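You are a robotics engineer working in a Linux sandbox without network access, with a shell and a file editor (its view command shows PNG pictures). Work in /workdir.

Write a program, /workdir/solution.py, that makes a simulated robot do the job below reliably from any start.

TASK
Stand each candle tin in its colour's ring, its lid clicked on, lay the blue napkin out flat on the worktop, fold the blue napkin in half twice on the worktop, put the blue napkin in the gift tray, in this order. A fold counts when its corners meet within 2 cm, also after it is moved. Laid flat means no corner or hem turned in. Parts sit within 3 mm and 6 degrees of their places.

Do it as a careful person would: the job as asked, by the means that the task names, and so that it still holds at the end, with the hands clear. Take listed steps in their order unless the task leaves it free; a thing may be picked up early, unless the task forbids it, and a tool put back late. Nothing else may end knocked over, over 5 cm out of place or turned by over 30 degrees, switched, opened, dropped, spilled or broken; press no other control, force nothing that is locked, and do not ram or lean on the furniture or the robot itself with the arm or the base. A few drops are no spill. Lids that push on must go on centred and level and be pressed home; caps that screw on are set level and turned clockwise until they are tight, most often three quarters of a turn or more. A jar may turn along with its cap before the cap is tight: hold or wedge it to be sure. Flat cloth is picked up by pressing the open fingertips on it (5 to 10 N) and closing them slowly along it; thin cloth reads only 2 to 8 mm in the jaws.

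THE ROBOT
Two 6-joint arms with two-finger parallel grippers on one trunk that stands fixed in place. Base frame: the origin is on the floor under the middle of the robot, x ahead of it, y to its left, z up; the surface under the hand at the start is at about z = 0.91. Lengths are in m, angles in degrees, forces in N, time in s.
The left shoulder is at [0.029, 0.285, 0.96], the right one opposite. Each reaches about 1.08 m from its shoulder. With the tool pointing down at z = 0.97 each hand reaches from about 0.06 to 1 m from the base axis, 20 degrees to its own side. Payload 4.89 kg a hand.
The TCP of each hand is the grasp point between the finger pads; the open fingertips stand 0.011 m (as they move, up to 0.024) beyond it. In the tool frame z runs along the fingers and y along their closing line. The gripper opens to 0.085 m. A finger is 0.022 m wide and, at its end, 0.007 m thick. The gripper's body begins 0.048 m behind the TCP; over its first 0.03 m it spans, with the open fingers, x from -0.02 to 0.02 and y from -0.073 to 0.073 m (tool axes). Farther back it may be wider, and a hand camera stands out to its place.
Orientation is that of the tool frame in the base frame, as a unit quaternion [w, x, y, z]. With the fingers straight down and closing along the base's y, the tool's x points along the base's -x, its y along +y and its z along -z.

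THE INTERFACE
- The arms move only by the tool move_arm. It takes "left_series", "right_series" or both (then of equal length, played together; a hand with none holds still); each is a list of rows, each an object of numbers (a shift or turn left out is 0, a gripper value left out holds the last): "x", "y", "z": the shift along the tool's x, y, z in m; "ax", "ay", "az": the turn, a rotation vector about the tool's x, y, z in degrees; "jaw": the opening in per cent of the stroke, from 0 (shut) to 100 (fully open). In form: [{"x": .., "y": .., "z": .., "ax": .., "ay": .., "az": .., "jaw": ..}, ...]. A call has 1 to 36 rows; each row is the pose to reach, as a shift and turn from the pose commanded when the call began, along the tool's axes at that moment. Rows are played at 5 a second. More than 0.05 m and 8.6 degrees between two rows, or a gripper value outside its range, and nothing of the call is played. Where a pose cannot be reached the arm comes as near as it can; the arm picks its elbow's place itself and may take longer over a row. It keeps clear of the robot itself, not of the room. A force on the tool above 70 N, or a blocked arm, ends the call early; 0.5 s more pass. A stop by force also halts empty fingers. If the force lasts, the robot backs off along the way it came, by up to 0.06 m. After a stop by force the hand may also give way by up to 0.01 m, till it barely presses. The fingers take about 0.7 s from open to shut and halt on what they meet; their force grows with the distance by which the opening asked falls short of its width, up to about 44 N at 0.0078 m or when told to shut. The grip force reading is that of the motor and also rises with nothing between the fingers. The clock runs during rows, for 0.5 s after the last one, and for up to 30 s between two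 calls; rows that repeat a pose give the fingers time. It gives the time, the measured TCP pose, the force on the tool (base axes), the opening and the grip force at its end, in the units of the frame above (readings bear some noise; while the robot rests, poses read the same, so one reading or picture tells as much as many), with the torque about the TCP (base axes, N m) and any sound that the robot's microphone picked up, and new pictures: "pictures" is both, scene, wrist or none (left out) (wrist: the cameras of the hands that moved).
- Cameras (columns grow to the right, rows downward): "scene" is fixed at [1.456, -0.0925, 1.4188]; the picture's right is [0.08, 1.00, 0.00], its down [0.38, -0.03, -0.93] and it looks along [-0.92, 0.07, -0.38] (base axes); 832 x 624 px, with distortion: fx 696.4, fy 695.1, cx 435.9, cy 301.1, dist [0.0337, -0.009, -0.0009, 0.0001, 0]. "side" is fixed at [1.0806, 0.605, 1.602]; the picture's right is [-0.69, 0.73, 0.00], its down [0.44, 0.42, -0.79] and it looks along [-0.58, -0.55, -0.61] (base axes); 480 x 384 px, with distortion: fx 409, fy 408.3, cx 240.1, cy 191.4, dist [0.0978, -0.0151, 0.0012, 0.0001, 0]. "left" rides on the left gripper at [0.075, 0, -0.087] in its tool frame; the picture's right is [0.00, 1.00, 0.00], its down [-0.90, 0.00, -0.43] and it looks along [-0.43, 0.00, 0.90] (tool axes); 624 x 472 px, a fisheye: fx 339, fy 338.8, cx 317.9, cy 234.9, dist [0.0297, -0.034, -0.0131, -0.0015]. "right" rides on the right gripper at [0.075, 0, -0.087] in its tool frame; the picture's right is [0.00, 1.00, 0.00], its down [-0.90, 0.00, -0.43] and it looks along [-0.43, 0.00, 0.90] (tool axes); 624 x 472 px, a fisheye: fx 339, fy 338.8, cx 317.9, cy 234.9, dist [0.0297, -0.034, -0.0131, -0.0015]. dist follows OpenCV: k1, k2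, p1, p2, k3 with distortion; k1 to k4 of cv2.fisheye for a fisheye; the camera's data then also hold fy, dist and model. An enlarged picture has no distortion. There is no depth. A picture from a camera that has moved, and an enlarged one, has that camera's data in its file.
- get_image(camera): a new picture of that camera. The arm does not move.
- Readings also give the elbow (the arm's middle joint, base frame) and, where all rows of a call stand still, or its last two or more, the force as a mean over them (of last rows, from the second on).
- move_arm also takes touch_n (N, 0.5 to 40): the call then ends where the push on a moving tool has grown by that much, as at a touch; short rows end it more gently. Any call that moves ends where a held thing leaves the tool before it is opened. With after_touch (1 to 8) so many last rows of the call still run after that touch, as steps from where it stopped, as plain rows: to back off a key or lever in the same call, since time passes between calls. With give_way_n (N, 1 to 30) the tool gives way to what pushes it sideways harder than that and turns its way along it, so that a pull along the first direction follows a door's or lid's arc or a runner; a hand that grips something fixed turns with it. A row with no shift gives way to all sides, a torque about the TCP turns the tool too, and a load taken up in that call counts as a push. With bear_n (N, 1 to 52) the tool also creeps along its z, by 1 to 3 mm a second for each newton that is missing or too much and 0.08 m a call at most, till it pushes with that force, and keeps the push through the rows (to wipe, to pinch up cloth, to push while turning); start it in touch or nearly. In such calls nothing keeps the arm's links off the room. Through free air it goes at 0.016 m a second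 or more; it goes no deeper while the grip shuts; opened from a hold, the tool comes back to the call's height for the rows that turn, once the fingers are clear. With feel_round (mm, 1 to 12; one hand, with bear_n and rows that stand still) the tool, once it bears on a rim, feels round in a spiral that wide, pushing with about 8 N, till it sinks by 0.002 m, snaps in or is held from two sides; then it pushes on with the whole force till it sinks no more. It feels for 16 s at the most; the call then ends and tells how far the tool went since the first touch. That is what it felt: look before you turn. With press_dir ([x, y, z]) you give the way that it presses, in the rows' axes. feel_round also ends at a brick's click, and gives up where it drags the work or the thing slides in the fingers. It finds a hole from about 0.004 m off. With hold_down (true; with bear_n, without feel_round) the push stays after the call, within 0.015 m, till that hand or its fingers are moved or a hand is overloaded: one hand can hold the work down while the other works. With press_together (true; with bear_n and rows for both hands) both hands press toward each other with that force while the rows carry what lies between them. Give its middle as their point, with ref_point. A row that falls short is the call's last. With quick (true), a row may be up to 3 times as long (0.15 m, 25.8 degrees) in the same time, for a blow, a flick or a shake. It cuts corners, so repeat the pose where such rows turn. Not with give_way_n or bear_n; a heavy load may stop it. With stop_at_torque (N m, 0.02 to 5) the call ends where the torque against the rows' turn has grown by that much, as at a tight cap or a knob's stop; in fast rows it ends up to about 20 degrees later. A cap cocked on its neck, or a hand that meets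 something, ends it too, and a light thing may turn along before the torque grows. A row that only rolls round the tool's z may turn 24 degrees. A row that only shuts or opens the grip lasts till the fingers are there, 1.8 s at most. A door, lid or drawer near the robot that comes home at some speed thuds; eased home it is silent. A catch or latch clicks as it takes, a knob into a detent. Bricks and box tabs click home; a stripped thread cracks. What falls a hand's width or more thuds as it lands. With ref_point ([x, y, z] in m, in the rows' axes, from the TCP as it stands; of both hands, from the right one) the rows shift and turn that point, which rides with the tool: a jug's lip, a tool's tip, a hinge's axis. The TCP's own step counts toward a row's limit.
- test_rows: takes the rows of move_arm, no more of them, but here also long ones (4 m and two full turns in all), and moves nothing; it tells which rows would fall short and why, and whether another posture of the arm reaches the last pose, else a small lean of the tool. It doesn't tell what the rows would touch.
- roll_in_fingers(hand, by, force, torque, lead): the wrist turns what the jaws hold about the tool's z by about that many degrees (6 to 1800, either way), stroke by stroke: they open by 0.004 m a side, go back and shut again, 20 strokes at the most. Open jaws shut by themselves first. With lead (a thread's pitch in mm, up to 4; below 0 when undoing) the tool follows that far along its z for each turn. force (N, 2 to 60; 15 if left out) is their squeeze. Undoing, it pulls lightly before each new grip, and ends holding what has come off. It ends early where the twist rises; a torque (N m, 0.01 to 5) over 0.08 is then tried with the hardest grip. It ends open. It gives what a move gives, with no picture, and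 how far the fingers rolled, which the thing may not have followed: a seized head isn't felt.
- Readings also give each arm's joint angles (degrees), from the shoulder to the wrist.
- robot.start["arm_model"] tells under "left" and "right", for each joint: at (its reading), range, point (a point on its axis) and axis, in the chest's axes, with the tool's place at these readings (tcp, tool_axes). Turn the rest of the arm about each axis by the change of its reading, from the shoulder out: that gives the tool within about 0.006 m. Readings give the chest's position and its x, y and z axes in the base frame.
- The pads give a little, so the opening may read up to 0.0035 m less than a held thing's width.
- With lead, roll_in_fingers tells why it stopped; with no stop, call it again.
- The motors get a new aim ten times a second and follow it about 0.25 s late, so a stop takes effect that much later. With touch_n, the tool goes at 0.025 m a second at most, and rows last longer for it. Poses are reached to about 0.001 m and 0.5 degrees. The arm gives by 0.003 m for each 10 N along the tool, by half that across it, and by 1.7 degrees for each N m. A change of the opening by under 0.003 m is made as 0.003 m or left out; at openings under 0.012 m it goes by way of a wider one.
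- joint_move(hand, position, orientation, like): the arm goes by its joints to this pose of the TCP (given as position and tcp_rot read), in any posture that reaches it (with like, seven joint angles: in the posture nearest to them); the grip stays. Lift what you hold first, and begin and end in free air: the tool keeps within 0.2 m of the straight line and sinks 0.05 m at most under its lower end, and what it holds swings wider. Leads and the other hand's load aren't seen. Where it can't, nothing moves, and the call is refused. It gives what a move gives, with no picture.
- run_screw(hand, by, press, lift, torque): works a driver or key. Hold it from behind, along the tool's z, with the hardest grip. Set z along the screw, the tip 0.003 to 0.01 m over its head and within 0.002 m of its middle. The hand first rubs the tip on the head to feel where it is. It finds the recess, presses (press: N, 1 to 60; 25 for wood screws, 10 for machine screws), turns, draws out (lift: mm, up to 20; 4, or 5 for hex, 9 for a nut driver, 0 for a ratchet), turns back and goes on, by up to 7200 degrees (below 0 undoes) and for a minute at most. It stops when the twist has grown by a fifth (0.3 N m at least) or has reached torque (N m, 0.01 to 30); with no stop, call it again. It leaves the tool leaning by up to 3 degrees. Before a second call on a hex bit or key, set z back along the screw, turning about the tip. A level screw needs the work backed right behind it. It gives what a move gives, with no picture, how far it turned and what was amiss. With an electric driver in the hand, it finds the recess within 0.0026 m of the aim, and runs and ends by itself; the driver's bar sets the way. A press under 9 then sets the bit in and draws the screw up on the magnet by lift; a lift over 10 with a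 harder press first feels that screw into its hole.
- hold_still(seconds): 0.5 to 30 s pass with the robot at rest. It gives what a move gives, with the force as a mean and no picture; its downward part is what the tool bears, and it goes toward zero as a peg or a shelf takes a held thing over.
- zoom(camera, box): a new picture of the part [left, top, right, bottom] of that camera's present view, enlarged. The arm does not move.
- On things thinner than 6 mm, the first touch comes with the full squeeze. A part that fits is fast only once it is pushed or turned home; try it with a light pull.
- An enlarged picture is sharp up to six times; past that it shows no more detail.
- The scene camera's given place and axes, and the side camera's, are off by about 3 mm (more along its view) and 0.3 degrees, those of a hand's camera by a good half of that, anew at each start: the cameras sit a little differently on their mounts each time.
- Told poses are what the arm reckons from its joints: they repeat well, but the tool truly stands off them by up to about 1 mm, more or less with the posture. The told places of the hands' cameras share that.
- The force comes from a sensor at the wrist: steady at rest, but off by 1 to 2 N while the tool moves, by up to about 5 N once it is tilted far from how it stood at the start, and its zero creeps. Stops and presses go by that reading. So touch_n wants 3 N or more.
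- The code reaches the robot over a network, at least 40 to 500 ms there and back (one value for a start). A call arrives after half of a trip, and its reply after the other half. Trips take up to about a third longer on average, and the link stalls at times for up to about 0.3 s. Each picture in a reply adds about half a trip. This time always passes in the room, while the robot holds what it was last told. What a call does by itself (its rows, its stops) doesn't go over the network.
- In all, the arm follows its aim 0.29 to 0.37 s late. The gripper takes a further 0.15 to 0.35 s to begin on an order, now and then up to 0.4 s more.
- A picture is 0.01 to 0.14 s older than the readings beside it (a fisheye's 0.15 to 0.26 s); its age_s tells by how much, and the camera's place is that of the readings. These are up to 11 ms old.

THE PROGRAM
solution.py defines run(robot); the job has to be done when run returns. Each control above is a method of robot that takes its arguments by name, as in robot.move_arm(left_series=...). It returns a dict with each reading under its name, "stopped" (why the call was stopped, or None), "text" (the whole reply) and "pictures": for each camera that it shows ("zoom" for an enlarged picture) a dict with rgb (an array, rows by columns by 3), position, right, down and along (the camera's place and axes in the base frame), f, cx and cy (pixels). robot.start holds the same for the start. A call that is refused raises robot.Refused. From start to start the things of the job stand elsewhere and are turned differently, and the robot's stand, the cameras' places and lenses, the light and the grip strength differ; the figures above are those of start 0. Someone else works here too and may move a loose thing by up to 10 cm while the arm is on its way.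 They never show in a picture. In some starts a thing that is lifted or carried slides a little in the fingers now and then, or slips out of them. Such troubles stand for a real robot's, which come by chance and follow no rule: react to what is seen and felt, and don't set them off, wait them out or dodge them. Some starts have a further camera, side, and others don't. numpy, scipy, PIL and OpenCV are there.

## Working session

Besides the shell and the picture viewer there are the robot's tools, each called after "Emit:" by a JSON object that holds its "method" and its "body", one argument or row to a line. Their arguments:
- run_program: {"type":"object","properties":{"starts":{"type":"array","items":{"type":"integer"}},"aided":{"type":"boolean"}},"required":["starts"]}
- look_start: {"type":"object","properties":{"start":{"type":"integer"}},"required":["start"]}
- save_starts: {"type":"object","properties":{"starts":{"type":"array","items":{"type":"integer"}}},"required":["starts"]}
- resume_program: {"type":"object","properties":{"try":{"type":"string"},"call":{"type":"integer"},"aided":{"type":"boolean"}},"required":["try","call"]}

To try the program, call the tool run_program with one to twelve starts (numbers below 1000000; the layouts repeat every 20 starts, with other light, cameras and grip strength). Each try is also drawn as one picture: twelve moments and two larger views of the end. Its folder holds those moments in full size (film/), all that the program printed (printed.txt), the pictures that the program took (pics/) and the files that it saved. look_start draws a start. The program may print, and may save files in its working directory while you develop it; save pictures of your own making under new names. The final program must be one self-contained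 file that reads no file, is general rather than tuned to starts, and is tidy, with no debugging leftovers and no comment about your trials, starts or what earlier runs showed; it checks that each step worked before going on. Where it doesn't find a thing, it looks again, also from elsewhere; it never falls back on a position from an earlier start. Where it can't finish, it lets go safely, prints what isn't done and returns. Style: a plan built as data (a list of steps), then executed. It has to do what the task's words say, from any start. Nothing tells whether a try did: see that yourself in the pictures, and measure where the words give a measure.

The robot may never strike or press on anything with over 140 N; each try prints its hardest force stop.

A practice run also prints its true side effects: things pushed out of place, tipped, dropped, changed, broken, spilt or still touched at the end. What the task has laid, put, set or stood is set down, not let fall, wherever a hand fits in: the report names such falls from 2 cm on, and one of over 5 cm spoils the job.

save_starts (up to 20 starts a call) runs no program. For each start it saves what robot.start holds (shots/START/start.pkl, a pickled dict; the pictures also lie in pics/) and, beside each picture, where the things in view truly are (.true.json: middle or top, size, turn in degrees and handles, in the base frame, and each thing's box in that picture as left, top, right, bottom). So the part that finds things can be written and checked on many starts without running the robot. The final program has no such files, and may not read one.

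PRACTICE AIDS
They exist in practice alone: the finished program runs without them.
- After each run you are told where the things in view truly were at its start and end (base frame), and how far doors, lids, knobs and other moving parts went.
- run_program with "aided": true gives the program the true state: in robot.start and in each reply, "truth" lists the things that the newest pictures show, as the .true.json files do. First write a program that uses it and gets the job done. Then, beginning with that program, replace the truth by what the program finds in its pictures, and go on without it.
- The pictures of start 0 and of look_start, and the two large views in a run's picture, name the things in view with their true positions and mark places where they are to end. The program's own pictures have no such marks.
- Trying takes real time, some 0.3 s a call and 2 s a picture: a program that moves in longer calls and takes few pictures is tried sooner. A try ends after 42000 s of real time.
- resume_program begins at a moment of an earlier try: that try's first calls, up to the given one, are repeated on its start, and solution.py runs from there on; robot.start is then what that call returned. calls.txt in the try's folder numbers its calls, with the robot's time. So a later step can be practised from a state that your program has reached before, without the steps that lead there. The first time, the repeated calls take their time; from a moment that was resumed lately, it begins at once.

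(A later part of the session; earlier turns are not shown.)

Emit:
{"method": "run_program", "body": {
  "starts": [100,102,103,105,107,108,109,111,113,119],
  "aided": true
}}

```text
start 100: the program ran to its end; ended at 183 s after 72 calls; force stops 0; side effects: none; picture: runs/017_start100/film.png
truly, at the start (base frame, m): candle tin middle [0.529, -0.453, 0.927], turned -87.0 degrees; candle tin middle [0.504, -0.334, 0.927], turned 94.0 degrees; candle tin middle [0.674, -0.12, 0.927], turned -10.0 degrees; candle tin middle [0.695, -0.254, 0.927], turned 95.0 degrees; tin lid middle [0.529, -0.182, 0.916], turned -97.0 degrees; tin lid middle [0.582, -0.378, 0.916], turned -171.0 degrees; tin lid middle [0.614, -0.256, 0.916], turned -177.0 degrees; tin lid middle [0.674, -0.405, 0.916], turned 171.0 degrees; blue napkin middle [0.613, 0.075, 0.928], its own corners [[0.638, 0.116, 0.911], [0.683, 0.031, 0.911], [0.551, -0.025, 0.911], [0.522, 0.183, 0.911]], 30% lying open; worktop top [0.85, 0.12, 0.91], turned -90.0 degrees; gift tray top [0.605, 0.364, 0.914], turned -90.0 degrees; gift tray middle [0.605, 0.44, 0.922], turned -90.0 degrees
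truly, at the end (base frame, m): candle tin middle [0.529, -0.453, 0.927], turned -87.0 degrees; candle tin middle [0.504, -0.334, 0.927], turned 94.0 degrees; candle tin middle [0.674, -0.12, 0.927], turned -10.0 degrees; candle tin middle [0.695, -0.254, 0.927], turned 95.0 degrees; tin lid middle [0.529, -0.182, 0.916], turned -97.0 degrees; tin lid middle [0.582, -0.378, 0.916], turned -171.0 degrees; tin lid middle [0.614, -0.256, 0.916], turned -177.0 degrees; tin lid middle [0.674, -0.405, 0.916], turned 171.0 degrees; blue napkin middle [0.632, 0.042, 0.919], its own corners [[0.685, -0.016, 0.911], [0.547, -0.007, 0.928], [0.49, 0.011, 0.915], [0.67, 0.007, 0.911]], 37% lying open; worktop top [0.85, 0.12, 0.91], turned -90.0 degrees; gift tray top [0.605, 0.364, 0.914], turned -90.0 degrees; tea towel middle [0.84, -0.325, 0.913], its own corners [[0.726, -0.492, 0.911], [0.731, -0.49, 0.913], [0.73, -0.484, 0.914], [0.73, -0.479, 0.916]], 27% lying open; top linen drawer unit drawer middle [0.692, -0.255, 0.776], slid to -0.0 (shut 0.0, open 0.475); scallop shell middle [0.776, 0.316, 0.919], turned -134.0 degrees
truly, parts that move: kitchen scale tare button slides from 0 (shut) to 2 (open) mm: -0 at the start, -0 to -0 on the way, -0 at the end; top linen drawer unit drawer slides from 0 (shut) to 475 (open) mm: -0 at the start, -0 to -0 on the way, -0 at the end
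160 trouble with "the napkin folded twice": the arm did not get there
180 trouble with "the napkin folded twice": the arm did not get there
183 NOT DONE: the napkin folded twice
183 NOT DONE: the napkin put in the tray

start 102: the program ran to its end; ended at 165 s after 73 calls; force stops 0; side effects: none; picture: runs/017_start102/film.png
truly, at the start (base frame, m): candle tin middle [0.471, -0.304, 0.927], turned -1.0 degrees; candle tin middle [0.487, -0.404, 0.927], turned -79.0 degrees; candle tin middle [0.596, -0.226, 0.927], turned 100.0 degrees; candle tin middle [0.63, -0.377, 0.927], turned 138.0 degrees; tin lid middle [0.523, -0.505, 0.916], turned -105.0 degrees; tin lid middle [0.462, -0.605, 0.916], turned -31.0 degrees; tin lid middle [0.629, -0.483, 0.916], turned 169.0 degrees; tin lid middle [0.615, -0.58, 0.916], turned -132.0 degrees; blue napkin middle [0.568, -0.054, 0.927], its own corners [[0.59, -0.032, 0.911], [0.615, -0.126, 0.911], [0.52, -0.135, 0.911], [0.504, 0.062, 0.911]], 30% lying open; worktop top [0.8, 0.02, 0.91], turned -90.0 degrees; gift tray top [0.555, 0.264, 0.914], turned -90.0 degrees; gift tray middle [0.555, 0.34, 0.922], turned -90.0 degrees; scallop shell middle [0.726, 0.216, 0.919], turned -134.0 degrees; whelk shell middle [0.711, 0.272, 0.923], turned 64.0 degrees; whelk shell middle [0.785, 0.225, 0.926], turned 69.0 degrees; cockle shell middle [0.71, 0.322, 0.921], turned -74.0 degrees
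truly, at the end (base frame, m): candle tin middle [0.471, -0.304, 0.927], turned -1.0 degrees; candle tin middle [0.487, -0.404, 0.927], turned -79.0 degrees; candle tin middle [0.596, -0.226, 0.927], turned 100.0 degrees; candle tin middle [0.63, -0.377, 0.927], turned 138.0 degrees; tin lid middle [0.523, -0.505, 0.916], turned -105.0 degrees; tin lid middle [0.462, -0.605, 0.916], turned -31.0 degrees; tin lid middle [0.629, -0.483, 0.916], turned 169.0 degrees; tin lid middle [0.615, -0.58, 0.916], turned -132.0 degrees; blue napkin middle [0.583, -0.057, 0.918], its own corners [[0.708, -0.146, 0.911], [0.563, -0.098, 0.916], [0.504, -0.102, 0.921], [0.678, -0.136, 0.911]], 38% lying open; worktop top [0.8, 0.02, 0.91], turned -90.0 degrees; gift tray top [0.555, 0.264, 0.914], turned -90.0 degrees; tea towel middle [0.79, -0.425, 0.913], its own corners [[0.676, -0.592, 0.911], [0.681, -0.59, 0.913], [0.68, -0.584, 0.914], [0.68, -0.579, 0.916]], 27% lying open; top linen drawer unit drawer middle [0.642, -0.355, 0.776], slid to -0.0 (shut 0.0, open 0.475); scallop shell middle [0.726, 0.216, 0.919], turned -134.0 degrees
truly, parts that move: kitchen scale tare button slides from 0 (shut) to 2 (open) mm: -0 at the start, -0 to -0 on the way, -0 at the end; top linen drawer unit drawer slides from 0 (shut) to 475 (open) mm: -0 at the start, -0 to -0 on the way, -0 at the end
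144 trouble with "the napkin folded twice": the arm did not get there
162 trouble with "the napkin folded twice": it is out of shape
165 NOT DONE: the napkin laid out flat
165 NOT DONE: the napkin folded once
165 NOT DONE: the napkin folded twice
165 NOT DONE: the napkin put in the tray

start 103: the program ran to its end; ended at 177 s after 72 calls; force stops 0; side effects: none; picture: runs/017_start103/film.png
truly, at the start (base frame, m): candle tin middle [0.619, -0.154, 0.927], turned -116.0 degrees; candle tin middle [0.581, -0.239, 0.927], turned 129.0 degrees; candle tin middle [0.707, -0.15, 0.927], turned 179.0 degrees; candle tin middle [0.711, -0.231, 0.927], turned 145.0 degrees; tin lid middle [0.567, -0.336, 0.916], turned -94.0 degrees; tin lid middle [0.599, -0.452, 0.916], turned 166.0 degrees; tin lid middle [0.72, -0.352, 0.916], turned -64.0 degrees; tin lid middle [0.726, -0.453, 0.916], turned 92.0 degrees; blue napkin middle [0.674, 0.081, 0.924], its own corners [[0.713, 0.114, 0.911], [0.737, 0.02, 0.911], [0.607, 0.001, 0.911], [0.626, 0.218, 0.911]], 31% lying open; worktop top [0.9, 0.17, 0.91], turned -90.0 degrees; gift tray top [0.655, 0.414, 0.914], turned -90.0 degrees; gift tray middle [0.655, 0.49, 0.922], turned -90.0 degrees
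truly, at the end (base frame, m): candle tin middle [0.619, -0.154, 0.927], turned -116.0 degrees; candle tin middle [0.581, -0.239, 0.927], turned 129.0 degrees; candle tin middle [0.707, -0.15, 0.927], turned 179.0 degrees; candle tin middle [0.711, -0.231, 0.927], turned 145.0 degrees; tin lid middle [0.567, -0.336, 0.916], turned -94.0 degrees; tin lid middle [0.599, -0.452, 0.916], turned 166.0 degrees; tin lid middle [0.72, -0.352, 0.916], turned -64.0 degrees; tin lid middle [0.726, -0.453, 0.916], turned 92.0 degrees; blue napkin middle [0.703, 0.103, 0.918], its own corners [[0.766, 0.065, 0.911], [0.569, 0.036, 0.912], [0.562, 0.04, 0.911], [0.737, 0.064, 0.912]], 40% lying open; worktop top [0.9, 0.17, 0.91], turned -90.0 degrees; gift tray top [0.655, 0.414, 0.914], turned -90.0 degrees; scallop shell middle [0.826, 0.366, 0.919], turned -134.0 degrees
truly, parts that move: kitchen scale tare button slides from 0 (shut) to 2 (open) mm: -0 at the start, -0 to -0 on the way, -0 at the end; top linen drawer unit drawer slides from 0 (shut) to 475 (open) mm: -0 at the start, -0 to -0 on the way, -0 at the end
158 trouble with "the napkin folded twice": the arm did not get there
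174 trouble with "the napkin folded twice": the arm did not get there
177 NOT DONE: the napkin folded twice
177 NOT DONE: the napkin put in the tray

start 105: the program ran to its end; ended at 175 s after 72 calls; force stops 0; side effects: none; picture: runs/017_start105/film.png
truly, at the start (base frame, m): candle tin middle [0.603, -0.361, 0.927], turned 167.0 degrees; candle tin middle [0.597, -0.454, 0.927], turned 135.0 degrees; candle tin middle [0.757, -0.227, 0.927], turned -35.0 degrees; candle tin middle [0.709, -0.373, 0.927], turned 35.0 degrees; tin lid middle [0.682, -0.494, 0.916], turned 12.0 degrees; tin lid middle [0.631, -0.595, 0.916], turned 29.0 degrees; tin lid middle [0.765, -0.457, 0.916], turned -172.0 degrees; tin lid middle [0.764, -0.583, 0.916], turned -133.0 degrees; blue napkin middle [0.721, -0.024, 0.924], its own corners [[0.763, 0.006, 0.911], [0.793, -0.084, 0.911], [0.615, -0.101, 0.911], [0.669, 0.106, 0.911]], 33% lying open; worktop top [0.95, 0.02, 0.91], turned -90.0 degrees; gift tray top [0.705, 0.264, 0.914], turned -90.0 degrees; gift tray middle [0.705, 0.34, 0.922], turned -90.0 degrees
truly, at the end (base frame, m): candle tin middle [0.603, -0.361, 0.927], turned 167.0 degrees; candle tin middle [0.597, -0.454, 0.927], turned 135.0 degrees; candle tin middle [0.757, -0.227, 0.927], turned -35.0 degrees; candle tin middle [0.709, -0.373, 0.927], turned 35.0 degrees; tin lid middle [0.682, -0.494, 0.916], turned 12.0 degrees; tin lid middle [0.631, -0.595, 0.916], turned 29.0 degrees; tin lid middle [0.765, -0.457, 0.916], turned -172.0 degrees; tin lid middle [0.764, -0.583, 0.916], turned -133.0 degrees; blue napkin middle [0.748, -0.033, 0.916], its own corners [[0.87, -0.105, 0.911], [0.642, -0.112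, 0.914], [0.63, -0.107, 0.912], [0.854, -0.103, 0.911]], 41% lying open; worktop top [0.95, 0.02, 0.91], turned -90.0 degrees; gift tray top [0.705, 0.264, 0.914], turned -90.0 degrees
truly, parts that move: kitchen scale tare button slides from 0 (shut) to 2 (open) mm: -0 at the start, -0 to -0 on the way, -0 at the end; top linen drawer unit drawer slides from 0 (shut) to 475 (open) mm: -0 at the start, -0 to -0 on the way, -0 at the end; right glassware cupboard door turns from 0 (shut) to 94 (open) degrees: 0 at the start, 0 to 0 on the way, 0 at the end
155 trouble with "the napkin folded twice": the arm did not get there
172 trouble with "the napkin folded twice": the arm did not get there
175 NOT DONE: the napkin folded twice
175 NOT DONE: the napkin put in the tray

start 107: the program ran to its end; ended at 179 s after 72 calls; force stops 0; side effects: none; picture: runs/017_start107/film.png
truly, at the start (base frame, m): candle tin middle [0.502, -0.166, 0.927], turned 44.0 degrees; candle tin middle [0.541, -0.283, 0.927], turned 179.0 degrees; candle tin middle [0.683, -0.153, 0.927], turned -151.0 degrees; candle tin middle [0.665, -0.25, 0.927], turned -171.0 degrees; tin lid middle [0.535, -0.359, 0.916], turned -86.0 degrees; tin lid middle [0.51, -0.497, 0.916], turned -85.0 degrees; tin lid middle [0.68, -0.368, 0.916], turned -55.0 degrees; tin lid middle [0.588, -0.487, 0.916], turned -79.0 degrees; blue napkin middle [0.624, 0.022, 0.924], its own corners [[0.65, 0.06, 0.911], [0.703, -0.018, 0.911], [0.595, -0.08, 0.911], [0.525, 0.096, 0.911]], 33% lying open; worktop top [0.85, 0.12, 0.91], turned -90.0 degrees; gift tray top [0.605, 0.364, 0.914], turned -90.0 degrees; gift tray middle [0.605, 0.44, 0.922], turned -90.0 degrees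; scallop shell middle [0.776, 0.316, 0.919], turned -134.0 degrees; whelk shell middle [0.761, 0.372, 0.923], turned 64.0 degrees; whelk shell middle [0.835, 0.325, 0.926], turned 69.0 degrees; cockle shell middle [0.76, 0.422, 0.921], turned -74.0 degrees
truly, at the end (base frame, m): candle tin middle [0.502, -0.166, 0.927], turned 44.0 degrees; candle tin middle [0.541, -0.283, 0.927], turned 179.0 degrees; candle tin middle [0.683, -0.153, 0.927], turned -151.0 degrees; candle tin middle [0.665, -0.25, 0.927], turned -171.0 degrees; tin lid middle [0.535, -0.359, 0.916], turned -86.0 degrees; tin lid middle [0.51, -0.497, 0.916], turned -85.0 degrees; tin lid middle [0.68, -0.368, 0.916], turned -55.0 degrees; tin lid middle [0.588, -0.487, 0.916], turned -79.0 degrees; blue napkin middle [0.665, 0.054, 0.915], its own corners [[0.748, -0.022, 0.911], [0.535, -0.016, 0.913], [0.526, -0.014, 0.912], [0.744, 0.0, 0.911]], 41% lying open; worktop top [0.85, 0.12, 0.91], turned -90.0 degrees; gift tray top [0.605, 0.364, 0.914], turned -90.0 degrees; tea towel middle [0.84, -0.325, 0.913], its own corners [[0.726, -0.492, 0.911], [0.731, -0.49, 0.913], [0.73, -0.484, 0.914], [0.73, -0.479, 0.916]], 27% lying open; top linen drawer unit drawer middle [0.692, -0.255, 0.776], slid to -0.0 (shut 0.0, open 0.475); scallop shell middle [0.776, 0.316, 0.919], turned -134.0 degrees
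truly, parts that move: kitchen scale tare button slides from 0 (shut) to 2 (open) mm: -0 at the start, -0 to -0 on the way, -0 at the end; top linen drawer unit drawer slides from 0 (shut) to 475 (open) mm: -0 at the start, -0 to -0 on the way, -0 at the end; right glassware cupboard door turns from 0 (shut) to 94 (open) degrees: 0 at the start, 0 to 0 on the way, 0 at the end
158 trouble with "the napkin folded twice": the arm did not get there
176 trouble with "the napkin folded twice": the arm did not get there
179 NOT DONE: the napkin folded twice
179 NOT DONE: the napkin put in the tray

start 108: the program ran to its end; ended at 161 s after 74 calls; force stops 0; side effects: none; picture: runs/017_start108/film.png
truly, at the start (base frame, m): candle tin middle [0.753, -0.185, 0.927], turned -71.0 degrees; candle tin middle [0.662, -0.31, 0.927], turned -109.0 degrees; candle tin middle [0.726, -0.451, 0.927], turned 125.0 degrees; candle tin middle [0.758, -0.3, 0.927], turned 8.0 degrees; tin lid middle [0.628, -0.183, 0.916], turned -115.0 degrees; tin lid middle [0.602, -0.531, 0.916], turned -3.0 degrees; tin lid middle [0.629, -0.426, 0.916], turned 156.0 degrees; tin lid middle [0.716, -0.548, 0.916], turned 172.0 degrees; blue napkin middle [0.727, 0.007, 0.928], its own corners [[0.766, 0.037, 0.911], [0.792, -0.05, 0.911], [0.629, -0.049, 0.911], [0.708, 0.143, 0.911]], 31% lying open; worktop top [0.95, 0.07, 0.91], turned -90.0 degrees; gift tray top [0.705, 0.314, 0.914], turned -90.0 degrees; top linen drawer unit drawer middle [0.792, -0.305, 0.776], slid to -0.0 (shut 0.0, open 0.475); tea towel middle [0.94, -0.375, 0.913], its own corners [[0.826, -0.542, 0.911], [0.831, -0.54, 0.913], [0.83, -0.534, 0.914], [0.83, -0.529, 0.916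]], 27% lying open
truly, at the end (base frame, m): candle tin middle [0.753, -0.185, 0.927], turned -71.0 degrees; candle tin middle [0.662, -0.31, 0.927], turned -109.0 degrees; candle tin middle [0.726, -0.451, 0.927], turned 125.0 degrees; candle tin middle [0.758, -0.3, 0.927], turned 8.0 degrees; tin lid middle [0.628, -0.183, 0.916], turned -115.0 degrees; tin lid middle [0.602, -0.531, 0.916], turned -3.0 degrees; tin lid middle [0.629, -0.426, 0.916], turned 156.0 degrees; tin lid middle [0.716, -0.548, 0.916], turned 172.0 degrees; blue napkin middle [0.735, -0.009, 0.919], its own corners [[0.852, -0.043, 0.913], [0.626, -0.06, 0.913], [0.619, -0.057, 0.913], [0.83, -0.063, 0.927]], 30% lying open; worktop top [0.95, 0.07, 0.91], turned -90.0 degrees; gift tray top [0.705, 0.314, 0.914], turned -90.0 degrees
truly, parts that move: top linen drawer unit drawer slides from 0 (shut) to 475 (open) mm: -0 at the start, -0 to -0 on the way, -0 at the end; second linen drawer unit drawer slides from 0 (shut) to 475 (open) mm: 0 at the start, 0 to 0 on the way, 0 at the end; right glassware cupboard door turns from 0 (shut) to 94 (open) degrees: 0 at the start, 0 to 0 on the way, 0 at the end
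142 trouble with "the napkin folded twice": the arm did not get there
159 trouble with "the napkin folded twice": the arm did not get there
161 NOT DONE: the napkin folded twice
161 NOT DONE: the napkin put in the tray

start 109: the program ran to its end; ended at 173 s after 80 calls; force stops 0; side effects: none; picture: runs/017_start109/film.png
truly, at the start (base frame, m): candle tin middle [0.682, -0.409, 0.927], turned 85.0 degrees; candle tin middle [0.539, -0.246, 0.927], turned 98.0 degrees; candle tin middle [0.638, -0.218, 0.927], turned -27.0 degrees; candle tin middle [0.647, -0.332, 0.927], turned 77.0 degrees; tin lid middle [0.511, -0.439, 0.916], turned -95.0 degrees; tin lid middle [0.531, -0.543, 0.916], turned -24.0 degrees; tin lid middle [0.522, -0.337, 0.916], turned 34.0 degrees; tin lid middle [0.67, -0.499, 0.916], turned -166.0 degrees; blue napkin middle [0.621, -0.003, 0.927], its own corners [[0.664, 0.032, 0.911], [0.684, -0.045, 0.911], [0.535, -0.08, 0.911], [0.592, 0.128, 0.911]], 32% lying open; worktop top [0.85, 0.07, 0.91], turned -90.0 degrees; gift tray top [0.605, 0.314, 0.914], turned -90.0 degrees; scallop shell middle [0.776, 0.266, 0.919], turned -134.0 degrees; gift tray middle [0.605, 0.39, 0.922], turned -90.0 degrees; whelk shell middle [0.761, 0.322, 0.923], turned 64.0 degrees; whelk shell middle [0.835, 0.275, 0.926], turned 69.0 degrees; cockle shell middle [0.76, 0.372, 0.921], turned -74.0 degrees
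truly, at the end (base frame, m): candle tin middle [0.682, -0.409, 0.927], turned 85.0 degrees; candle tin middle [0.539, -0.246, 0.927], turned 98.0 degrees; candle tin middle [0.638, -0.218, 0.927], turned -27.0 degrees; candle tin middle [0.647, -0.332, 0.927], turned 77.0 degrees; tin lid middle [0.511, -0.439, 0.916], turned -95.0 degrees; tin lid middle [0.531, -0.543, 0.916], turned -24.0 degrees; tin lid middle [0.522, -0.337, 0.916], turned 34.0 degrees; tin lid middle [0.67, -0.499, 0.916], turned -166.0 degrees; blue napkin middle [0.632, -0.014, 0.915], its own corners [[0.611, -0.028, 0.918], [0.48, 0.096, 0.923], [0.765, 0.119, 0.911], [0.765, -0.125, 0.911]], 74% lying open; worktop top [0.85, 0.07, 0.91], turned -90.0 degrees; gift tray top [0.605, 0.314, 0.914], turned -90.0 degrees; tea towel middle [0.84, -0.375, 0.913], its own corners [[0.726, -0.542, 0.911], [0.731, -0.54, 0.913], [0.73, -0.534, 0.914], [0.73, -0.529, 0.916]], 27% lying open; top linen drawer unit drawer middle [0.692, -0.305, 0.776], slid to -0.0 (shut 0.0, open 0.475); scallop shell middle [0.776, 0.266, 0.919], turned -134.0 degrees
truly, parts that move: kitchen scale tare button slides from 0 (shut) to 2 (open) mm: -0 at the start, -0 to -0 on the way, -0 at the end; top linen drawer unit drawer slides from 0 (shut) to 475 (open) mm: -0 at the start, -0 to -0 on the way, -0 at the end
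65 trouble with "the napkin laid out flat": the cloth slipped out of the fingers
117 trouble with "the napkin laid out flat": it does not lie flat yet
169 trouble with "the napkin laid out flat": it does not lie flat yet
172 NOT DONE: the napkin laid out flat
172 NOT DONE: the napkin folded once
172 NOT DONE: the napkin folded twice
172 NOT DONE: the napkin put in the tray

start 111: the program ran to its end; ended at 197 s after 73 calls; force stops 0; side effects: none; picture: runs/017_start111/film.png
truly, at the start (base frame, m): candle tin middle [0.468, -0.319, 0.927], turned 105.0 degrees; candle tin middle [0.428, -0.458, 0.927], turned 81.0 degrees; candle tin middle [0.65, -0.268, 0.927], turned -97.0 degrees; candle tin middle [0.585, -0.436, 0.927], turned 41.0 degrees; tin lid middle [0.422, -0.549, 0.916], turned -92.0 degrees; tin lid middle [0.459, -0.627, 0.916], turned -83.0 degrees; tin lid middle [0.575, -0.546, 0.916], turned -88.0 degrees; tin lid middle [0.578, -0.624, 0.916], turned 165.0 degrees; blue napkin middle [0.518, -0.104, 0.927], its own corners [[0.544, -0.044, 0.911], [0.589, -0.129, 0.911], [0.486, -0.196, 0.911], [0.417, 0.0, 0.911]], 35% lying open; worktop top [0.75, -0.03, 0.91], turned -90.0 degrees; gift tray top [0.505, 0.214, 0.914], turned -90.0 degrees; scallop shell middle [0.676, 0.166, 0.919], turned -134.0 degrees; gift tray middle [0.505, 0.29, 0.922], turned -90.0 degrees; whelk shell middle [0.66, 0.222, 0.923], turned 64.0 degrees; whelk shell middle [0.735, 0.175, 0.926], turned 69.0 degrees; cockle shell middle [0.66, 0.272, 0.921], turned -74.0 degrees
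truly, at the end (base frame, m): candle tin middle [0.468, -0.319, 0.927], turned 105.0 degrees; candle tin middle [0.428, -0.458, 0.927], turned 81.0 degrees; candle tin middle [0.652, -0.27, 0.927], turned -101.0 degrees; candle tin middle [0.585, -0.436, 0.927], turned 41.0 degrees; tin lid middle [0.422, -0.549, 0.916], turned -92.0 degrees; tin lid middle [0.459, -0.627, 0.916], turned -83.0 degrees; tin lid middle [0.575, -0.546, 0.916], turned -88.0 degrees; tin lid middle [0.578, -0.624, 0.916], turned 165.0 degrees; blue napkin middle [0.523, -0.088, 0.915], its own corners [[0.66, -0.135, 0.911], [0.44, -0.187, 0.911], [0.44, -0.186, 0.911], [0.639, -0.119, 0.911]], 39% lying open; worktop top [0.75, -0.03, 0.91], turned -90.0 degrees; gift tray top [0.505, 0.214, 0.914], turned -90.0 degrees; gift tray middle [0.505, 0.29, 0.922], turned -90.0 degrees; scallop shell middle [0.668, 0.338, 0.92], turned -86.0 degrees; cockle shell middle [0.66, 0.272, 0.921], turned -74.0 degrees; whelk shell middle [0.66, 0.222, 0.923], turned 64.0 degrees; whelk shell middle [0.73, 0.341, 0.926], turned -51.0 degrees
truly, parts that move: kitchen scale tare button slides from 0 (shut) to 2 (open) mm: -0 at the start, -0 to -0 on the way, -0 at the end; top linen drawer unit drawer slides from 0 (shut) to 475 (open) mm: -0 at the start, -0 to -0 on the way, -0 at the end
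173 trouble with "the napkin folded twice": the arm did not get there
193 trouble with "the napkin folded twice": it is out of shape
197 NOT DONE: the napkin laid out flat
197 NOT DONE: the napkin folded once
197 NOT DONE: the napkin folded twice
197 NOT DONE: the napkin put in the tray

start 113: the program ran to its end; ended at 211 s after 85 calls; force stops 0; side effects: none; picture: runs/017_start113/film.png
truly, at the start (base frame, m): candle tin middle [0.532, -0.223, 0.927], turned -34.0 degrees; candle tin middle [0.53, -0.393, 0.927], turned -121.0 degrees; candle tin middle [0.678, -0.313, 0.927], turned -17.0 degrees; candle tin middle [0.616, -0.407, 0.927], turned 96.0 degrees; tin lid middle [0.532, -0.476, 0.916], turned -83.0 degrees; tin lid middle [0.545, -0.552, 0.916], turned -89.0 degrees; tin lid middle [0.66, -0.495, 0.916], turned -85.0 degrees; tin lid middle [0.661, -0.585, 0.916], turned -75.0 degrees; blue napkin middle [0.601, -0.052, 0.928], its own corners [[0.647, -0.01, 0.911], [0.673, -0.11, 0.911], [0.554, -0.129, 0.911], [0.525, 0.077, 0.911]], 32% lying open; worktop top [0.85, 0.02, 0.91], turned -90.0 degrees; gift tray top [0.605, 0.264, 0.914], turned -90.0 degrees; gift tray middle [0.605, 0.34, 0.922], turned -90.0 degrees; scallop shell middle [0.776, 0.216, 0.919], turned -134.0 degrees; whelk shell middle [0.76, 0.272, 0.923], turned 64.0 degrees; top linen drawer unit drawer middle [0.692, -0.355, 0.776], slid to -0.0 (shut 0.0, open 0.475)
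truly, at the end (base frame, m): candle tin middle [0.532, -0.223, 0.927], turned -34.0 degrees; candle tin middle [0.53, -0.393, 0.927], turned -121.0 degrees; candle tin middle [0.678, -0.313, 0.927], turned -17.0 degrees; candle tin middle [0.616, -0.407, 0.927], turned 96.0 degrees; tin lid middle [0.532, -0.476, 0.916], turned -83.0 degrees; tin lid middle [0.545, -0.552, 0.916], turned -89.0 degrees; tin lid middle [0.66, -0.495, 0.916], turned -85.0 degrees; tin lid middle [0.661, -0.585, 0.916], turned -75.0 degrees; blue napkin middle [0.595, 0.01, 0.911], its own corners [[0.742, -0.051, 0.914], [0.45, -0.065, 0.912], [0.448, -0.065, 0.909], [0.743, -0.049, 0.913]], 50% lying open; worktop top [0.85, 0.02, 0.91], turned -90.0 degrees; gift tray top [0.605, 0.264, 0.914], turned -90.0 degrees; scallop shell middle [0.776, 0.216, 0.919], turned -134.0 degrees; whelk shell middle [0.835, 0.225, 0.926], turned 69.0 degrees; whelk shell middle [0.76, 0.272, 0.923], turned 64.0 degrees; cockle shell middle [0.889, 0.209, 0.921], turned -98.0 degrees; cockle shell middle [0.821, 0.278, 0.922], turned -137.0 degrees
truly, parts that move: top linen drawer unit drawer slides from 0 (shut) to 475 (open) mm: -0 at the start, -0 to -0 on the way, -0 at the end; kitchen scale tare button slides from 0 (shut) to 2 (open) mm: -0 at the start, -0 to -0 on the way, -0 at the end
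160 trouble with "the napkin folded twice": the arm did not get there
203 trouble with "the napkin folded twice": the arm did not get there
211 NOT DONE: the napkin folded twice
211 NOT DONE: the napkin put in the tray

start 119: the program ran to its end; ended at 171 s after 72 calls; force stops 0; side effects: none; picture: runs/017_start119/film.png
truly, at the start (base frame, m): candle tin middle [0.569, -0.309, 0.927], turned -178.0 degrees; candle tin middle [0.541, -0.434, 0.927], turned -96.0 degrees; candle tin middle [0.724, -0.304, 0.927], turned -64.0 degrees; candle tin middle [0.717, -0.416, 0.927], turned 18.0 degrees; tin lid middle [0.568, -0.537, 0.916], turned 83.0 degrees; tin lid middle [0.583, -0.625, 0.916], turned -85.0 degrees; tin lid middle [0.673, -0.508, 0.916], turned -71.0 degrees; tin lid middle [0.709, -0.614, 0.916], turned 73.0 degrees; blue napkin middle [0.697, -0.095, 0.927], its own corners [[0.728, -0.058, 0.911], [0.755, -0.146, 0.911], [0.646, -0.198, 0.911], [0.58, -0.008, 0.911]], 30% lying open; worktop top [0.9, -0.03, 0.91], turned -90.0 degrees; gift tray top [0.655, 0.214, 0.914], turned -90.0 degrees
truly, at the end (base frame, m): candle tin middle [0.569, -0.309, 0.927], turned -178.0 degrees; candle tin middle [0.541, -0.434, 0.927], turned -96.0 degrees; candle tin middle [0.724, -0.304, 0.927], turned -64.0 degrees; candle tin middle [0.717, -0.416, 0.927], turned 18.0 degrees; tin lid middle [0.568, -0.537, 0.916], turned 83.0 degrees; tin lid middle [0.583, -0.625, 0.916], turned -85.0 degrees; tin lid middle [0.673, -0.508, 0.916], turned -71.0 degrees; tin lid middle [0.709, -0.614, 0.916], turned 73.0 degrees; blue napkin middle [0.687, -0.104, 0.919], its own corners [[0.757, -0.168, 0.911], [0.569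, -0.136, 0.915], [0.558, -0.153, 0.941], [0.75, -0.164, 0.911]], 36% lying open; worktop top [0.9, -0.03, 0.91], turned -90.0 degrees; gift tray top [0.655, 0.214, 0.914], turned -90.0 degrees; gift tray middle [0.655, 0.29, 0.922], turned -90.0 degrees; scallop shell middle [0.818, 0.338, 0.92], turned -86.0 degrees; cockle shell middle [0.81, 0.272, 0.921], turned -74.0 degrees; whelk shell middle [0.81, 0.222, 0.923], turned 64.0 degrees; kitchen scale tare button middle [0.804, 0.53, 0.929], slid to -0.0 (shut 0.0, open 0.002)
truly, parts that move: kitchen scale tare button slides from 0 (shut) to 2 (open) mm: -0 at the start, -0 to -0 on the way, -0 at the end; top linen drawer unit drawer slides from 0 (shut) to 475 (open) mm: -0 at the start, -0 to -0 on the way, -0 at the end
150 trouble with "the napkin folded twice": the arm did not get there
168 trouble with "the napkin folded twice": the arm did not get there
171 NOT DONE: the napkin folded twice
171 NOT DONE: the napkin put in the tray
```

```bash
cd /workdir && for s in 100 102 105 113; do echo == $s; grep -v '^[0-9]*   fit' runs/017_start$s/log.txt | cut -c1-330 | tail -22; done
```

```text
== 100
117 half 0.1352327872942883 True 0.13129285 0.03363043
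122 held [(0.002, 33.5, [-0.6, 0.6, -0.2]), (0.002, 33.4, [0.9, 0.1, -0.1])]
126 held [(0.002, 33.5, [-1.7, -0.2, -0.4]), (0.002, 33.7, [0.1, 0.4, -0.2])]
135 CLOTH q12 ['fold_once'] sides [143 289 142 288] bulge 4 area 0.488 turn -0 blunt 4 [[444, 139], [443, -3], [732, -3], [732, 139]]
135   TRUE [[739, -7, 912], [448, -8, 915], [444, -1, 906], [736, -5, 911]] open 0.5 top 0.923 d [  4  12 288 291 292 295]
135 done: the napkin folded once
135 near end [[-0.0171, 0.1394], [-0.018, -0.0032]] False
156 held [(0.0023, 12.2, [-0.7, 12.7, 2.2]), (0.002, 33.4, [2.2, -13.1, -1.8])]
160   SHORT left [  0.399   0.118   1.234 -90.      0.    -15.   ] [ 2.800e-02 -2.000e-03  1.000e-03 -4.090e-01 -2.168e+00 -2.760e-01] [-0.9 26.7  2.3]
160   SHORT right [ 3.990e-01  1.800e-02  1.234e+00  9.000e+01  0.000e+00 -1.500e+01] [ 2.800e-02 -1.000e-03 -1.000e-03 -3.270e-01  2.233e+00  2.030e-01] [  2.3 -26.   -2.8]
160 trouble with "the napkin folded twice": the arm did not get there
161   SHORT left [  0.427   0.112   1.234 -90.409   0.      0.   ] [-3.000e-03  5.000e-03  1.000e-03 -4.040e-01 -1.364e+00 -9.396e+00] [-9.9 26.  -0.6]
161   SHORT right [4.2600e-01 2.1000e-02 1.2340e+00 8.9673e+01 0.0000e+00 0.0000e+00] [ 3.0000e-03 -4.0000e-03  0.0000e+00 -1.1420e+00  2.4280e+00 -1.3354e+01] [ 11.3 -26.8   0.4]
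164   SHORT left [  0.755   0.109   1.234 -90.611  -2.449  -5.477] [-1.000e-03  8.000e-03  1.500e-02  1.749e+00  2.695e+00 -2.957e+00] [-0.6 -2.5  1.7]
164   SHORT right [ 7.5600e-01  1.7000e-02  1.2340e+00  8.9102e+01  7.9780e+00 -1.2702e+01] [-5.000e-03  0.000e+00  4.500e-02  4.850e-01 -2.019e+00 -7.867e+00] [ 1.6  1.7 -2.2]
176   SHORT right [ 5.5900e-01  1.3000e-02  1.0300e+00  8.9632e+01  5.2600e-01 -2.0400e-01] [ 0.00e+00 -2.00e-03 -1.60e-02 -4.42e-01 -3.36e+00  4.67e-01] [  1.4  -3.9 -33. ]
180   SHORT right [ 0.5   -0.357  1.15   0.     0.     0.   ] [ 1.000e-03 -5.000e-03 -1.400e-02  0.000e+00  2.864e+00 -3.440e-01] [-0.1 -0.5  0. ]
180 trouble with "the napkin folded twice": the arm did not get there
183 NOT DONE: the napkin folded twice
183 NOT DONE: the napkin put in the tray
183 cal {'left': array([0.00138157, 0.00040351, 0.00030715]), 'right': array([-0.00075125, -0.00088587, -0.00320808])} edge 0.461 tray [0.604 0.538] 0.0 real 1047
183 {'off': 0}
== 102
123 near end [[-0.0123, 0.0845], [-0.0158, -0.0592]] False
141 held [(0.002, 31.0, [0.0, 12.9, 2.0]), (0.0024, 4.6, [-0.6, -13.5, -1.6])]
144   SHORT left [ 3.480e-01  6.300e-02  1.234e+00 -9.000e+01  0.000e+00 -1.500e+01] [ 5.900e-02  1.000e-03  2.000e-03 -1.311e+00 -2.307e+00 -1.737e+00] [-12.5  24.7   0.7]
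144   SHORT right [ 3.480e-01 -3.700e-02  1.234e+00  9.000e+01  0.000e+00 -1.500e+01] [ 5.100e-02  1.000e-03 -1.000e-03 -1.469e+00  1.692e+00  1.252e+00] [ 13.1 -25.2  -0.4]
144 trouble with "the napkin folded twice": the arm did not get there
145   SHORT left [ 4.0800e-01  6.0000e-02  1.2350e+00 -9.1311e+01  0.0000e+00  0.0000e+00] [-2.000e-03  4.000e-03  0.000e+00  3.380e-01 -1.592e+00 -6.067e+00] [-14.3  26.6  -1.3]
145   SHORT right [ 3.9700e-01 -3.3000e-02  1.2330e+00  8.8531e+01  0.0000e+00  0.0000e+00] [ 2.000e-03 -4.000e-03  0.000e+00 -8.060e-01  1.779e+00 -8.471e+00] [ 14.5 -27.7   0.7]
148   SHORT left [ 7.1000e-01  7.0000e-03  1.2350e+00 -9.1143e+01 -4.8230e+00 -7.5990e+00] [ 0.003  0.014  0.003  2.118  1.24  -0.3  ] [2.8 4.6 4.1]
148   SHORT right [ 6.9900e-01 -8.5000e-02  1.2330e+00  8.8128e+01  0.0000e+00  0.0000e+00] [-3.000e-03  4.000e-03  3.200e-02  5.740e-01 -1.937e+00 -6.382e+00] [-4.  -3.7 -3.6]
151   SHORT left [ 5.1900e-01  1.1000e-02  9.3500e-01 -8.9025e+01  0.0000e+00  0.0000e+00] [ 0.003  0.007  0.004  0.645  1.15  -1.118] [ 2.7 -3.2 17.1]
151   SHORT right [ 0.501 -0.089  0.965 88.702  0.     0.   ] [-0.004 -0.004  0.001 -0.322 -0.89   0.094] [ 0.8  3.9 -0.3]
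155   SHORT left [ 5.2100e-01  1.9000e-02  9.3400e-01 -8.8379e+01  1.1500e+00 -1.1180e+00] [-0.001 -0.002  0.006 -0.162  0.078  0.08 ] [0.4 0.  0.6]
158   SHORT left [ 5.2000e-01  1.8000e-02  1.0300e+00 -8.8541e+01  1.2290e+00 -1.0380e+00] [ 0.002  0.002 -0.008  0.     0.556  0.898] [ 0.3  0.  -0.2]
162 CLOTH q13 ['fold_again'] sides [130 262 143 164] bulge 25 area 0.357 turn -14 blunt 11 [[509, 23], [452, -94], [709, -143], [670, -5]]
162   TRUE [[708, -146, 911], [563, -98, 916], [504, -102, 921], [678, -136, 911]] open 0.38 top 0.953 d [ 32  59 121 153 178 209]
162 trouble with "the napkin folded twice": it is out of shape
165 NOT DONE: the napkin laid out flat
165 NOT DONE: the napkin folded once
165 NOT DONE: the napkin folded twice
165 NOT DONE: the napkin put in the tray
165 cal {'left': array([0.00165666, 0.00076024, 0.00030865]), 'right': array([-0.0022397 , -0.00134077,  0.00105873])} edge 0.41 tray [0.554 0.436] 0.0 real 1004
165 {'off': 0}
== 105
120 half 0.1355238194268257 True 0.151304 0.076571286
125 held [(0.0021, 41.0, [-6.2, 1.6, 0.3]), (0.0021, 40.7, [5.8, -0.8, -0.7])]
129 held [(0.0021, 40.9, [0.4, 2.0, 1.5]), (0.0021, 40.4, [0.2, -1.1, 1.0])]
137 CLOTH q12 ['fold_once'] sides [143 289 141 286] bulge 6 area 0.480 turn -0 blunt 5 [[548, 86], [546, -57], [834, -58], [834, 83]]
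137   TRUE [[842, -60, 913], [552, -59, 911], [546, -54, 906], [839, -57, 912]] open 0.49 top 0.922 d [  4   9 287 290 293 296]
137 done: the napkin folded once
137 near end [[-0.0125, 0.0859], [-0.0143, -0.0575]] False
152 held [(0.0021, 41.0, [-1.2, 16.2, 2.2]), (0.0021, 41.4, [0.6, -13.4, 1.5])]
155   SHORT left [ 4.980e-01  6.400e-02  1.234e+00 -9.000e+01  0.000e+00 -1.500e+01] [ 0.076 -0.    -0.011 -0.082 -2.776 -1.908] [-1.2 22.8 11. ]
155   SHORT right [ 4.980e-01 -3.600e-02  1.234e+00  9.000e+01  0.000e+00 -1.500e+01] [ 0.075 -0.002 -0.011 -0.082  0.639 -0.928] [  1.  -22.5 -11.8]
155 trouble with "the napkin folded twice": the arm did not get there
156   SHORT left [ 5.7500e-01  6.0000e-02  1.2200e+00 -9.0082e+01  0.0000e+00  0.0000e+00] [ 1.0000e-03  4.0000e-03  3.0000e-03  4.9000e-01 -2.5480e+00 -1.4468e+01] [ 3.8 22.7 11.9]
156   SHORT right [ 5.7100e-01 -3.4000e-02  1.2260e+00  8.9918e+01  0.0000e+00  0.0000e+00] [-0.0000e+00 -4.0000e-03 -4.0000e-03  1.6300e-01  4.9500e-01 -1.1042e+01] [ -3.6 -22.9 -13.7]
159   SHORT left [ 8.4900e-01  8.0000e-03  1.2200e+00 -8.9837e+01 -1.2485e+01 -2.3940e+01] [-4.000e-03  3.000e-03  3.300e-02 -4.170e-01  2.962e+00 -7.847e+00] [-1.7  1.2 -0.2]
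159   SHORT right [ 8.460e-01 -8.600e-02  1.226e+00  9.000e+01  8.206e+00 -1.933e+01] [-3.000e-03 -5.000e-03  2.300e-02 -7.470e-01 -1.664e+00 -4.563e+00] [ 0.  -0.6 -0.3]
168   SHORT right [ 0.659 -0.09   1.03  89.14   0.244  0.16 ] [-1.000e-03 -1.000e-03 -1.500e-02  4.900e-02 -2.834e+00  3.440e-01] [  2.4  -3.4 -33.1]
172   SHORT right [ 0.5   -0.423  1.15   0.     0.     0.   ] [ 1.000e-03 -4.000e-03 -1.100e-02  2.290e-01  2.751e+00 -4.530e-01] [ 0.   0.1 -0.4]
172 trouble with "the napkin folded twice": the arm did not get there
175 NOT DONE: the napkin folded twice
175 NOT DONE: the napkin put in the tray
175 cal {'left': array([ 0.00209685,  0.00095049, -0.0012598 ]), 'right': array([-0.00364068,  0.00070284,  0.00495267])} edge 0.5599999999999999 tray [0.704 0.436] 0.0 real 955
175 {'off': 0.02}
== 113
160   SHORT left [ 7.21e-01  6.30e-02  9.51e-01 -9.00e+01  0.00e+00  2.00e+01] [-3.000e-03  8.000e-03 -1.000e-03  1.646e+00  4.390e-01  4.490e-01] [ -1.3 -33.7   0.3]
160   SHORT right [ 7.21e-01 -3.70e-02  9.51e-01  9.00e+01  0.00e+00  2.00e+01] [-4.000e-03 -2.000e-03 -1.000e-03 -1.646e+00  4.510e-01  3.800e-02] [-0.5 33.4  0.5]
160 trouble with "the napkin folded twice": the arm did not get there
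163   SHORT left [ 7.1800e-01  7.6000e-02  9.5100e-01 -8.8354e+01  4.3900e-01  2.0449e+01] [-1.000e-03 -1.600e-02 -2.000e-03  0.000e+00 -1.383e+00 -1.000e-01] [-0.8 -0.6  0.5]
165   SHORT right [ 7.1700e-01 -4.5000e-02  9.5000e-01  8.8354e+01  4.5100e-01  2.0038e+01] [ 2.000e-03 -7.000e-03 -1.000e-03  0.000e+00 -1.461e+00  3.390e-01] [-0.4  0.7  0.1]
166   SHORT left [ 7.1600e-01  6.0000e-02  1.0300e+00 -8.8354e+01 -9.4400e-01  2.0350e+01] [0.002 0.023 0.001 0.    0.    0.   ] [-1.6 -0.1 -0.3]
172 CLOTH q13 ['fold_again'] sides [145 284 144 289] bulge 5 area 0.484 turn -7 blunt 3 [[452, 104], [441, -40], [723, -75], [739, 68]]
172   TRUE [[436, -39, 891], [724, -78, 911], [727, -74, 911], [435, -36, 900]] open 0.51 top 0.915 d [  5  10 291 292 294 295]
173 CLOTH q14 ['fold_again'] sides [144 284 143 288] bulge 5 area 0.484 turn -7 blunt 4 [[453, 104], [440, -40], [722, -74], [739, 68]]
173   TRUE [[436, -39, 891], [724, -78, 911], [727, -74, 911], [435, -36, 900]] open 0.51 top 0.915 d [  5  10 291 292 294 295]
173 near end [[-0.0057, 0.1037], [-0.0186, -0.04]] False
192 held [(0.0022, 39.8, [2.0, 11.9, -0.2]), (0.0025, 12.2, [-0.2, -11.5, 1.5])]
203   SHORT left [ 7.23e-01  8.20e-02  9.51e-01 -9.00e+01  0.00e+00  2.00e+01] [-2.000e-03  6.000e-03 -1.000e-03  1.317e+00 -6.700e-02  4.300e-02] [ -1.2 -17.1   2.1]
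203   SHORT right [ 7.23e-01 -1.80e-02  9.51e-01  9.00e+01  0.00e+00  2.00e+01] [-3.000e-03 -1.100e-02 -1.000e-03 -1.152e+00 -1.182e+00  1.350e-01] [-0.4 16.5 -0.5]
203 trouble with "the napkin folded twice": the arm did not get there
207   SHORT left [ 7.2200e-01  9.0000e-02  9.4900e-01 -8.8683e+01 -6.7000e-02  2.0043e+01] [-0.001 -0.009 -0.     0.081 -0.911  0.054] [-1.4 -0.1  0.4]
209   SHORT right [ 7.2100e-01 -3.1000e-02  9.5000e-01  8.8848e+01 -1.1820e+00  2.0135e+01] [ 0.001 -0.004 -0.    -0.165 -0.785  0.009] [-1.1  0.2  0.6]
210   SHORT left [ 7.2200e-01  8.1000e-02  1.0300e+00 -8.8602e+01 -9.7800e-01  2.0098e+01] [ 1.000e-03  1.000e-02  1.000e-03 -8.100e-02  2.051e+00 -4.200e-02] [-0.9  0.1  0.2]
211 NOT DONE: the napkin folded twice
211 NOT DONE: the napkin put in the tray
211 cal {'left': array([-0.00018135,  0.00031271, -0.00014756]), 'right': array([-0.00147736, -0.00213519,  0.00207908])} edge 0.459 tray [0.604 0.436] 0.0 real 1336
211 {'off': 0.035}
```

```bash
cd /workdir && cat seq.py; ls runs/017_start100; cat dev/t_path.py
```

```text
import cv2,numpy as np,glob,sys,os,re
# seq.py RUN starts size regex [max] : one row per start of the dev pictures in order
run=sys.argv[1]; S=int(sys.argv[3]); M=int(sys.argv[5]) if len(sys.argv)>5 else 8; rows=[]
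for s in sys.argv[2].split(','):
    d=glob.glob(f'/workdir/runs/{run}*_start{s}')[0]; fs=[f for f in glob.glob(d+'/[csw][0-9][0-9][0-9]_*.jpg') if re.search(sys.argv[4],os.path.basename(f))]
    fs.sort(key=lambda f:(os.path.basename(f)[1:4],os.path.basename(f)[0]!='c',os.path.basename(f)[5:])); r=[]
    for f in fs[:M]:
        im=cv2.resize(cv2.imread(f),(S,S),interpolation=cv2.INTER_AREA); cv2.putText(im,s+' '+os.path.basename(f)[1:-4],(3,12),0,.4,(0,0,255),1); r.append(im)
    r+=[np.zeros((S,S,3),np.uint8)]*(M-len(r)); rows.append(np.hstack(r))
cv2.imwrite('/workdir/v/t.jpg',np.vstack(rows))
c009_lay_flat.jpg
c010_lay_flat.jpg
c011_lay_flat.jpg
c012_fold_once.jpg
calls.txt
film
film.png
log.txt
pics
printed.txt
q001.pkl
q002.pkl
q003.pkl
q004.pkl
q005.pkl
q006.pkl
q007.pkl
q008.pkl
q009.pkl
q010.pkl
q011.pkl
q012.pkl
solution.py
w012_4shut.jpg
import sys,os; sys.path.insert(0,'/workdir/dev'); from fake import *
exec(''.join(open(f'/workdir/src/{n}').read() for n in sorted(os.listdir('/workdir/src'))))
LOG=SNAP=WRIST=lambda *a:None
class C:
    def __init__(s,c,a,b): s.corners=np.array(c)+np.array([[-a,b],[-a,-b],[a,-b],[a,b]])/2; s.turn=0; s.area=a*b; s.centre=np.array(c); s.view=s.mask=None
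    def middle_of(s,k): return (s.corners[k]+s.corners[k-3])/2
    def whiteness(s,k): return k
V=dict(off=.02); LOGCLOTH=LOG; _E=[0,0]; Eyes.picture=lambda s,h:None; outline=blue=lambda *a:1; TopView=lambda *a:type('v',(),dict(xy=np.zeros((2,2)))); Cloth=lambda *a:C([_E[0]+.04,_E[1]],.1,.145); Bench.survey_tray=lambda s:None
lies_as=lambda *a:True
op=Arms._play; worst={}; REC={}
def pl(s,paths,o):
    for h,p in paths.items():
        REC.setdefault((i,stage),[]); 
        for q,_ in p: worst[stage]=max(worst.get(stage,(0,)),(round(float(span(h,q)),3),h,np.round(q,2).tolist()))
    n=max(map(len,paths.values())); REC[i,stage]+=[{h:(paths[h][k][0] if h in paths else s.aim[h]).tolist() for h in HANDS} for k in range(n)]
    return op(s,paths,o)
Arms._play=pl
for i in (0,2,3,4,5,8,9,11,18,19):
    T=[t for t in TR.things(i) if t['name']=='gift tray' and 'top' in t][0]['top']; r=Fake(i); b=Bench(r); b.tray=np.array([T[0],T[1]+.173]); b.edge=T[0]-.145; y=lane(b); yc=min(y+.11,.125)-.06; _E[:]=b.edge,yc
    def look_at_napkin(bench,xy=None,height=.42):
        xy=np.array([b.edge+.16,y]) if xy is None else xy; bench.travel('left' if xy[1]>-.08 else 'right',bench.eyes.viewpoint('left' if xy[1]>-.08 else 'right',xy,height)); return C(xy,.1,.1)
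    find_hem=lambda *a:[Corner(np.array([b.edge+.08,y+.1]),turned([0,-1],-30),turned([1,0],-30)),Corner(np.array([b.edge+.13,y-.09]),turned([0,1],50),turned([1,0],50))]
    worst={}
    stage='shake'; shake_out(b,look_at_napkin(b))
    stage='slide'; look_at_napkin(b); slide_back(b,C([b.edge+.09,y],.285,.285))
    stage='f1'; look_at_napkin(b); b.cloth=C([b.edge+.16,y],.285,.285); fold_once(b)
    stage='f2'; b.cloth=C([b.edge+.129,yc],.29,.145); fold_again(b)
    stage='put'; b.cloth=C([b.edge+.056,yc],.1425,.1425); put_in_tray(b)
    print(i,round(r.st['t']),r.n,{k:v if v[0]>.812 else v[0] for k,v in worst.items()})

def thin(R,n=33):
    A=np.array([r['left']+r['right'] for r in R])*np.tile([1,1,1,.004,.004,.004],2); keep=[0,len(R)-1]
    while len(keep)<min(n,len(R)):
        keep.sort(); I=np.stack([np.interp(range(len(R)),keep,A[keep,j]) for j in range(12)],1); e=np.linalg.norm(A-I,axis=1)
        if e.max()<.012: break
        keep.append(int(e.argmax()))
    return [{h:np.round(R[k][h],3).tolist() for h in HANDS} for k in sorted(keep)]
open('/workdir/dev/k2.py','w').write('REC='+repr({k:thin(v) for k,v in REC.items()})+"""
def rows_of(arms, hand, poses):
    back = attitude(arms.aim[hand]).inv()
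    return [dict(zip(('x','y','z','ax','ay','az'), map(float,[*back.apply(p[:3]-arms.aim[hand][:3]), *(back*attitude(p)).as_rotvec(degrees=True)]))) for p in poses]
def run(robot):
    arms=Arms(robot); out=open('log.txt','w')
    for k,st in REC.items():
        try: t=robot.test_rows(**{h+'_series':rows_of(arms,h,[np.array(s[h]) for s in st]) for h in HANDS})['text']
        except Exception as e: t=str(e)
        if 'every row' not in t:
            import re; n=re.search(r'row (\\d+)',t); out.write(f'{k} {len(st)} '+t[:400].replace('\\n',' | ')+(str(st[int(n[1])-1]) if n else '')+'\\n')
""")
```

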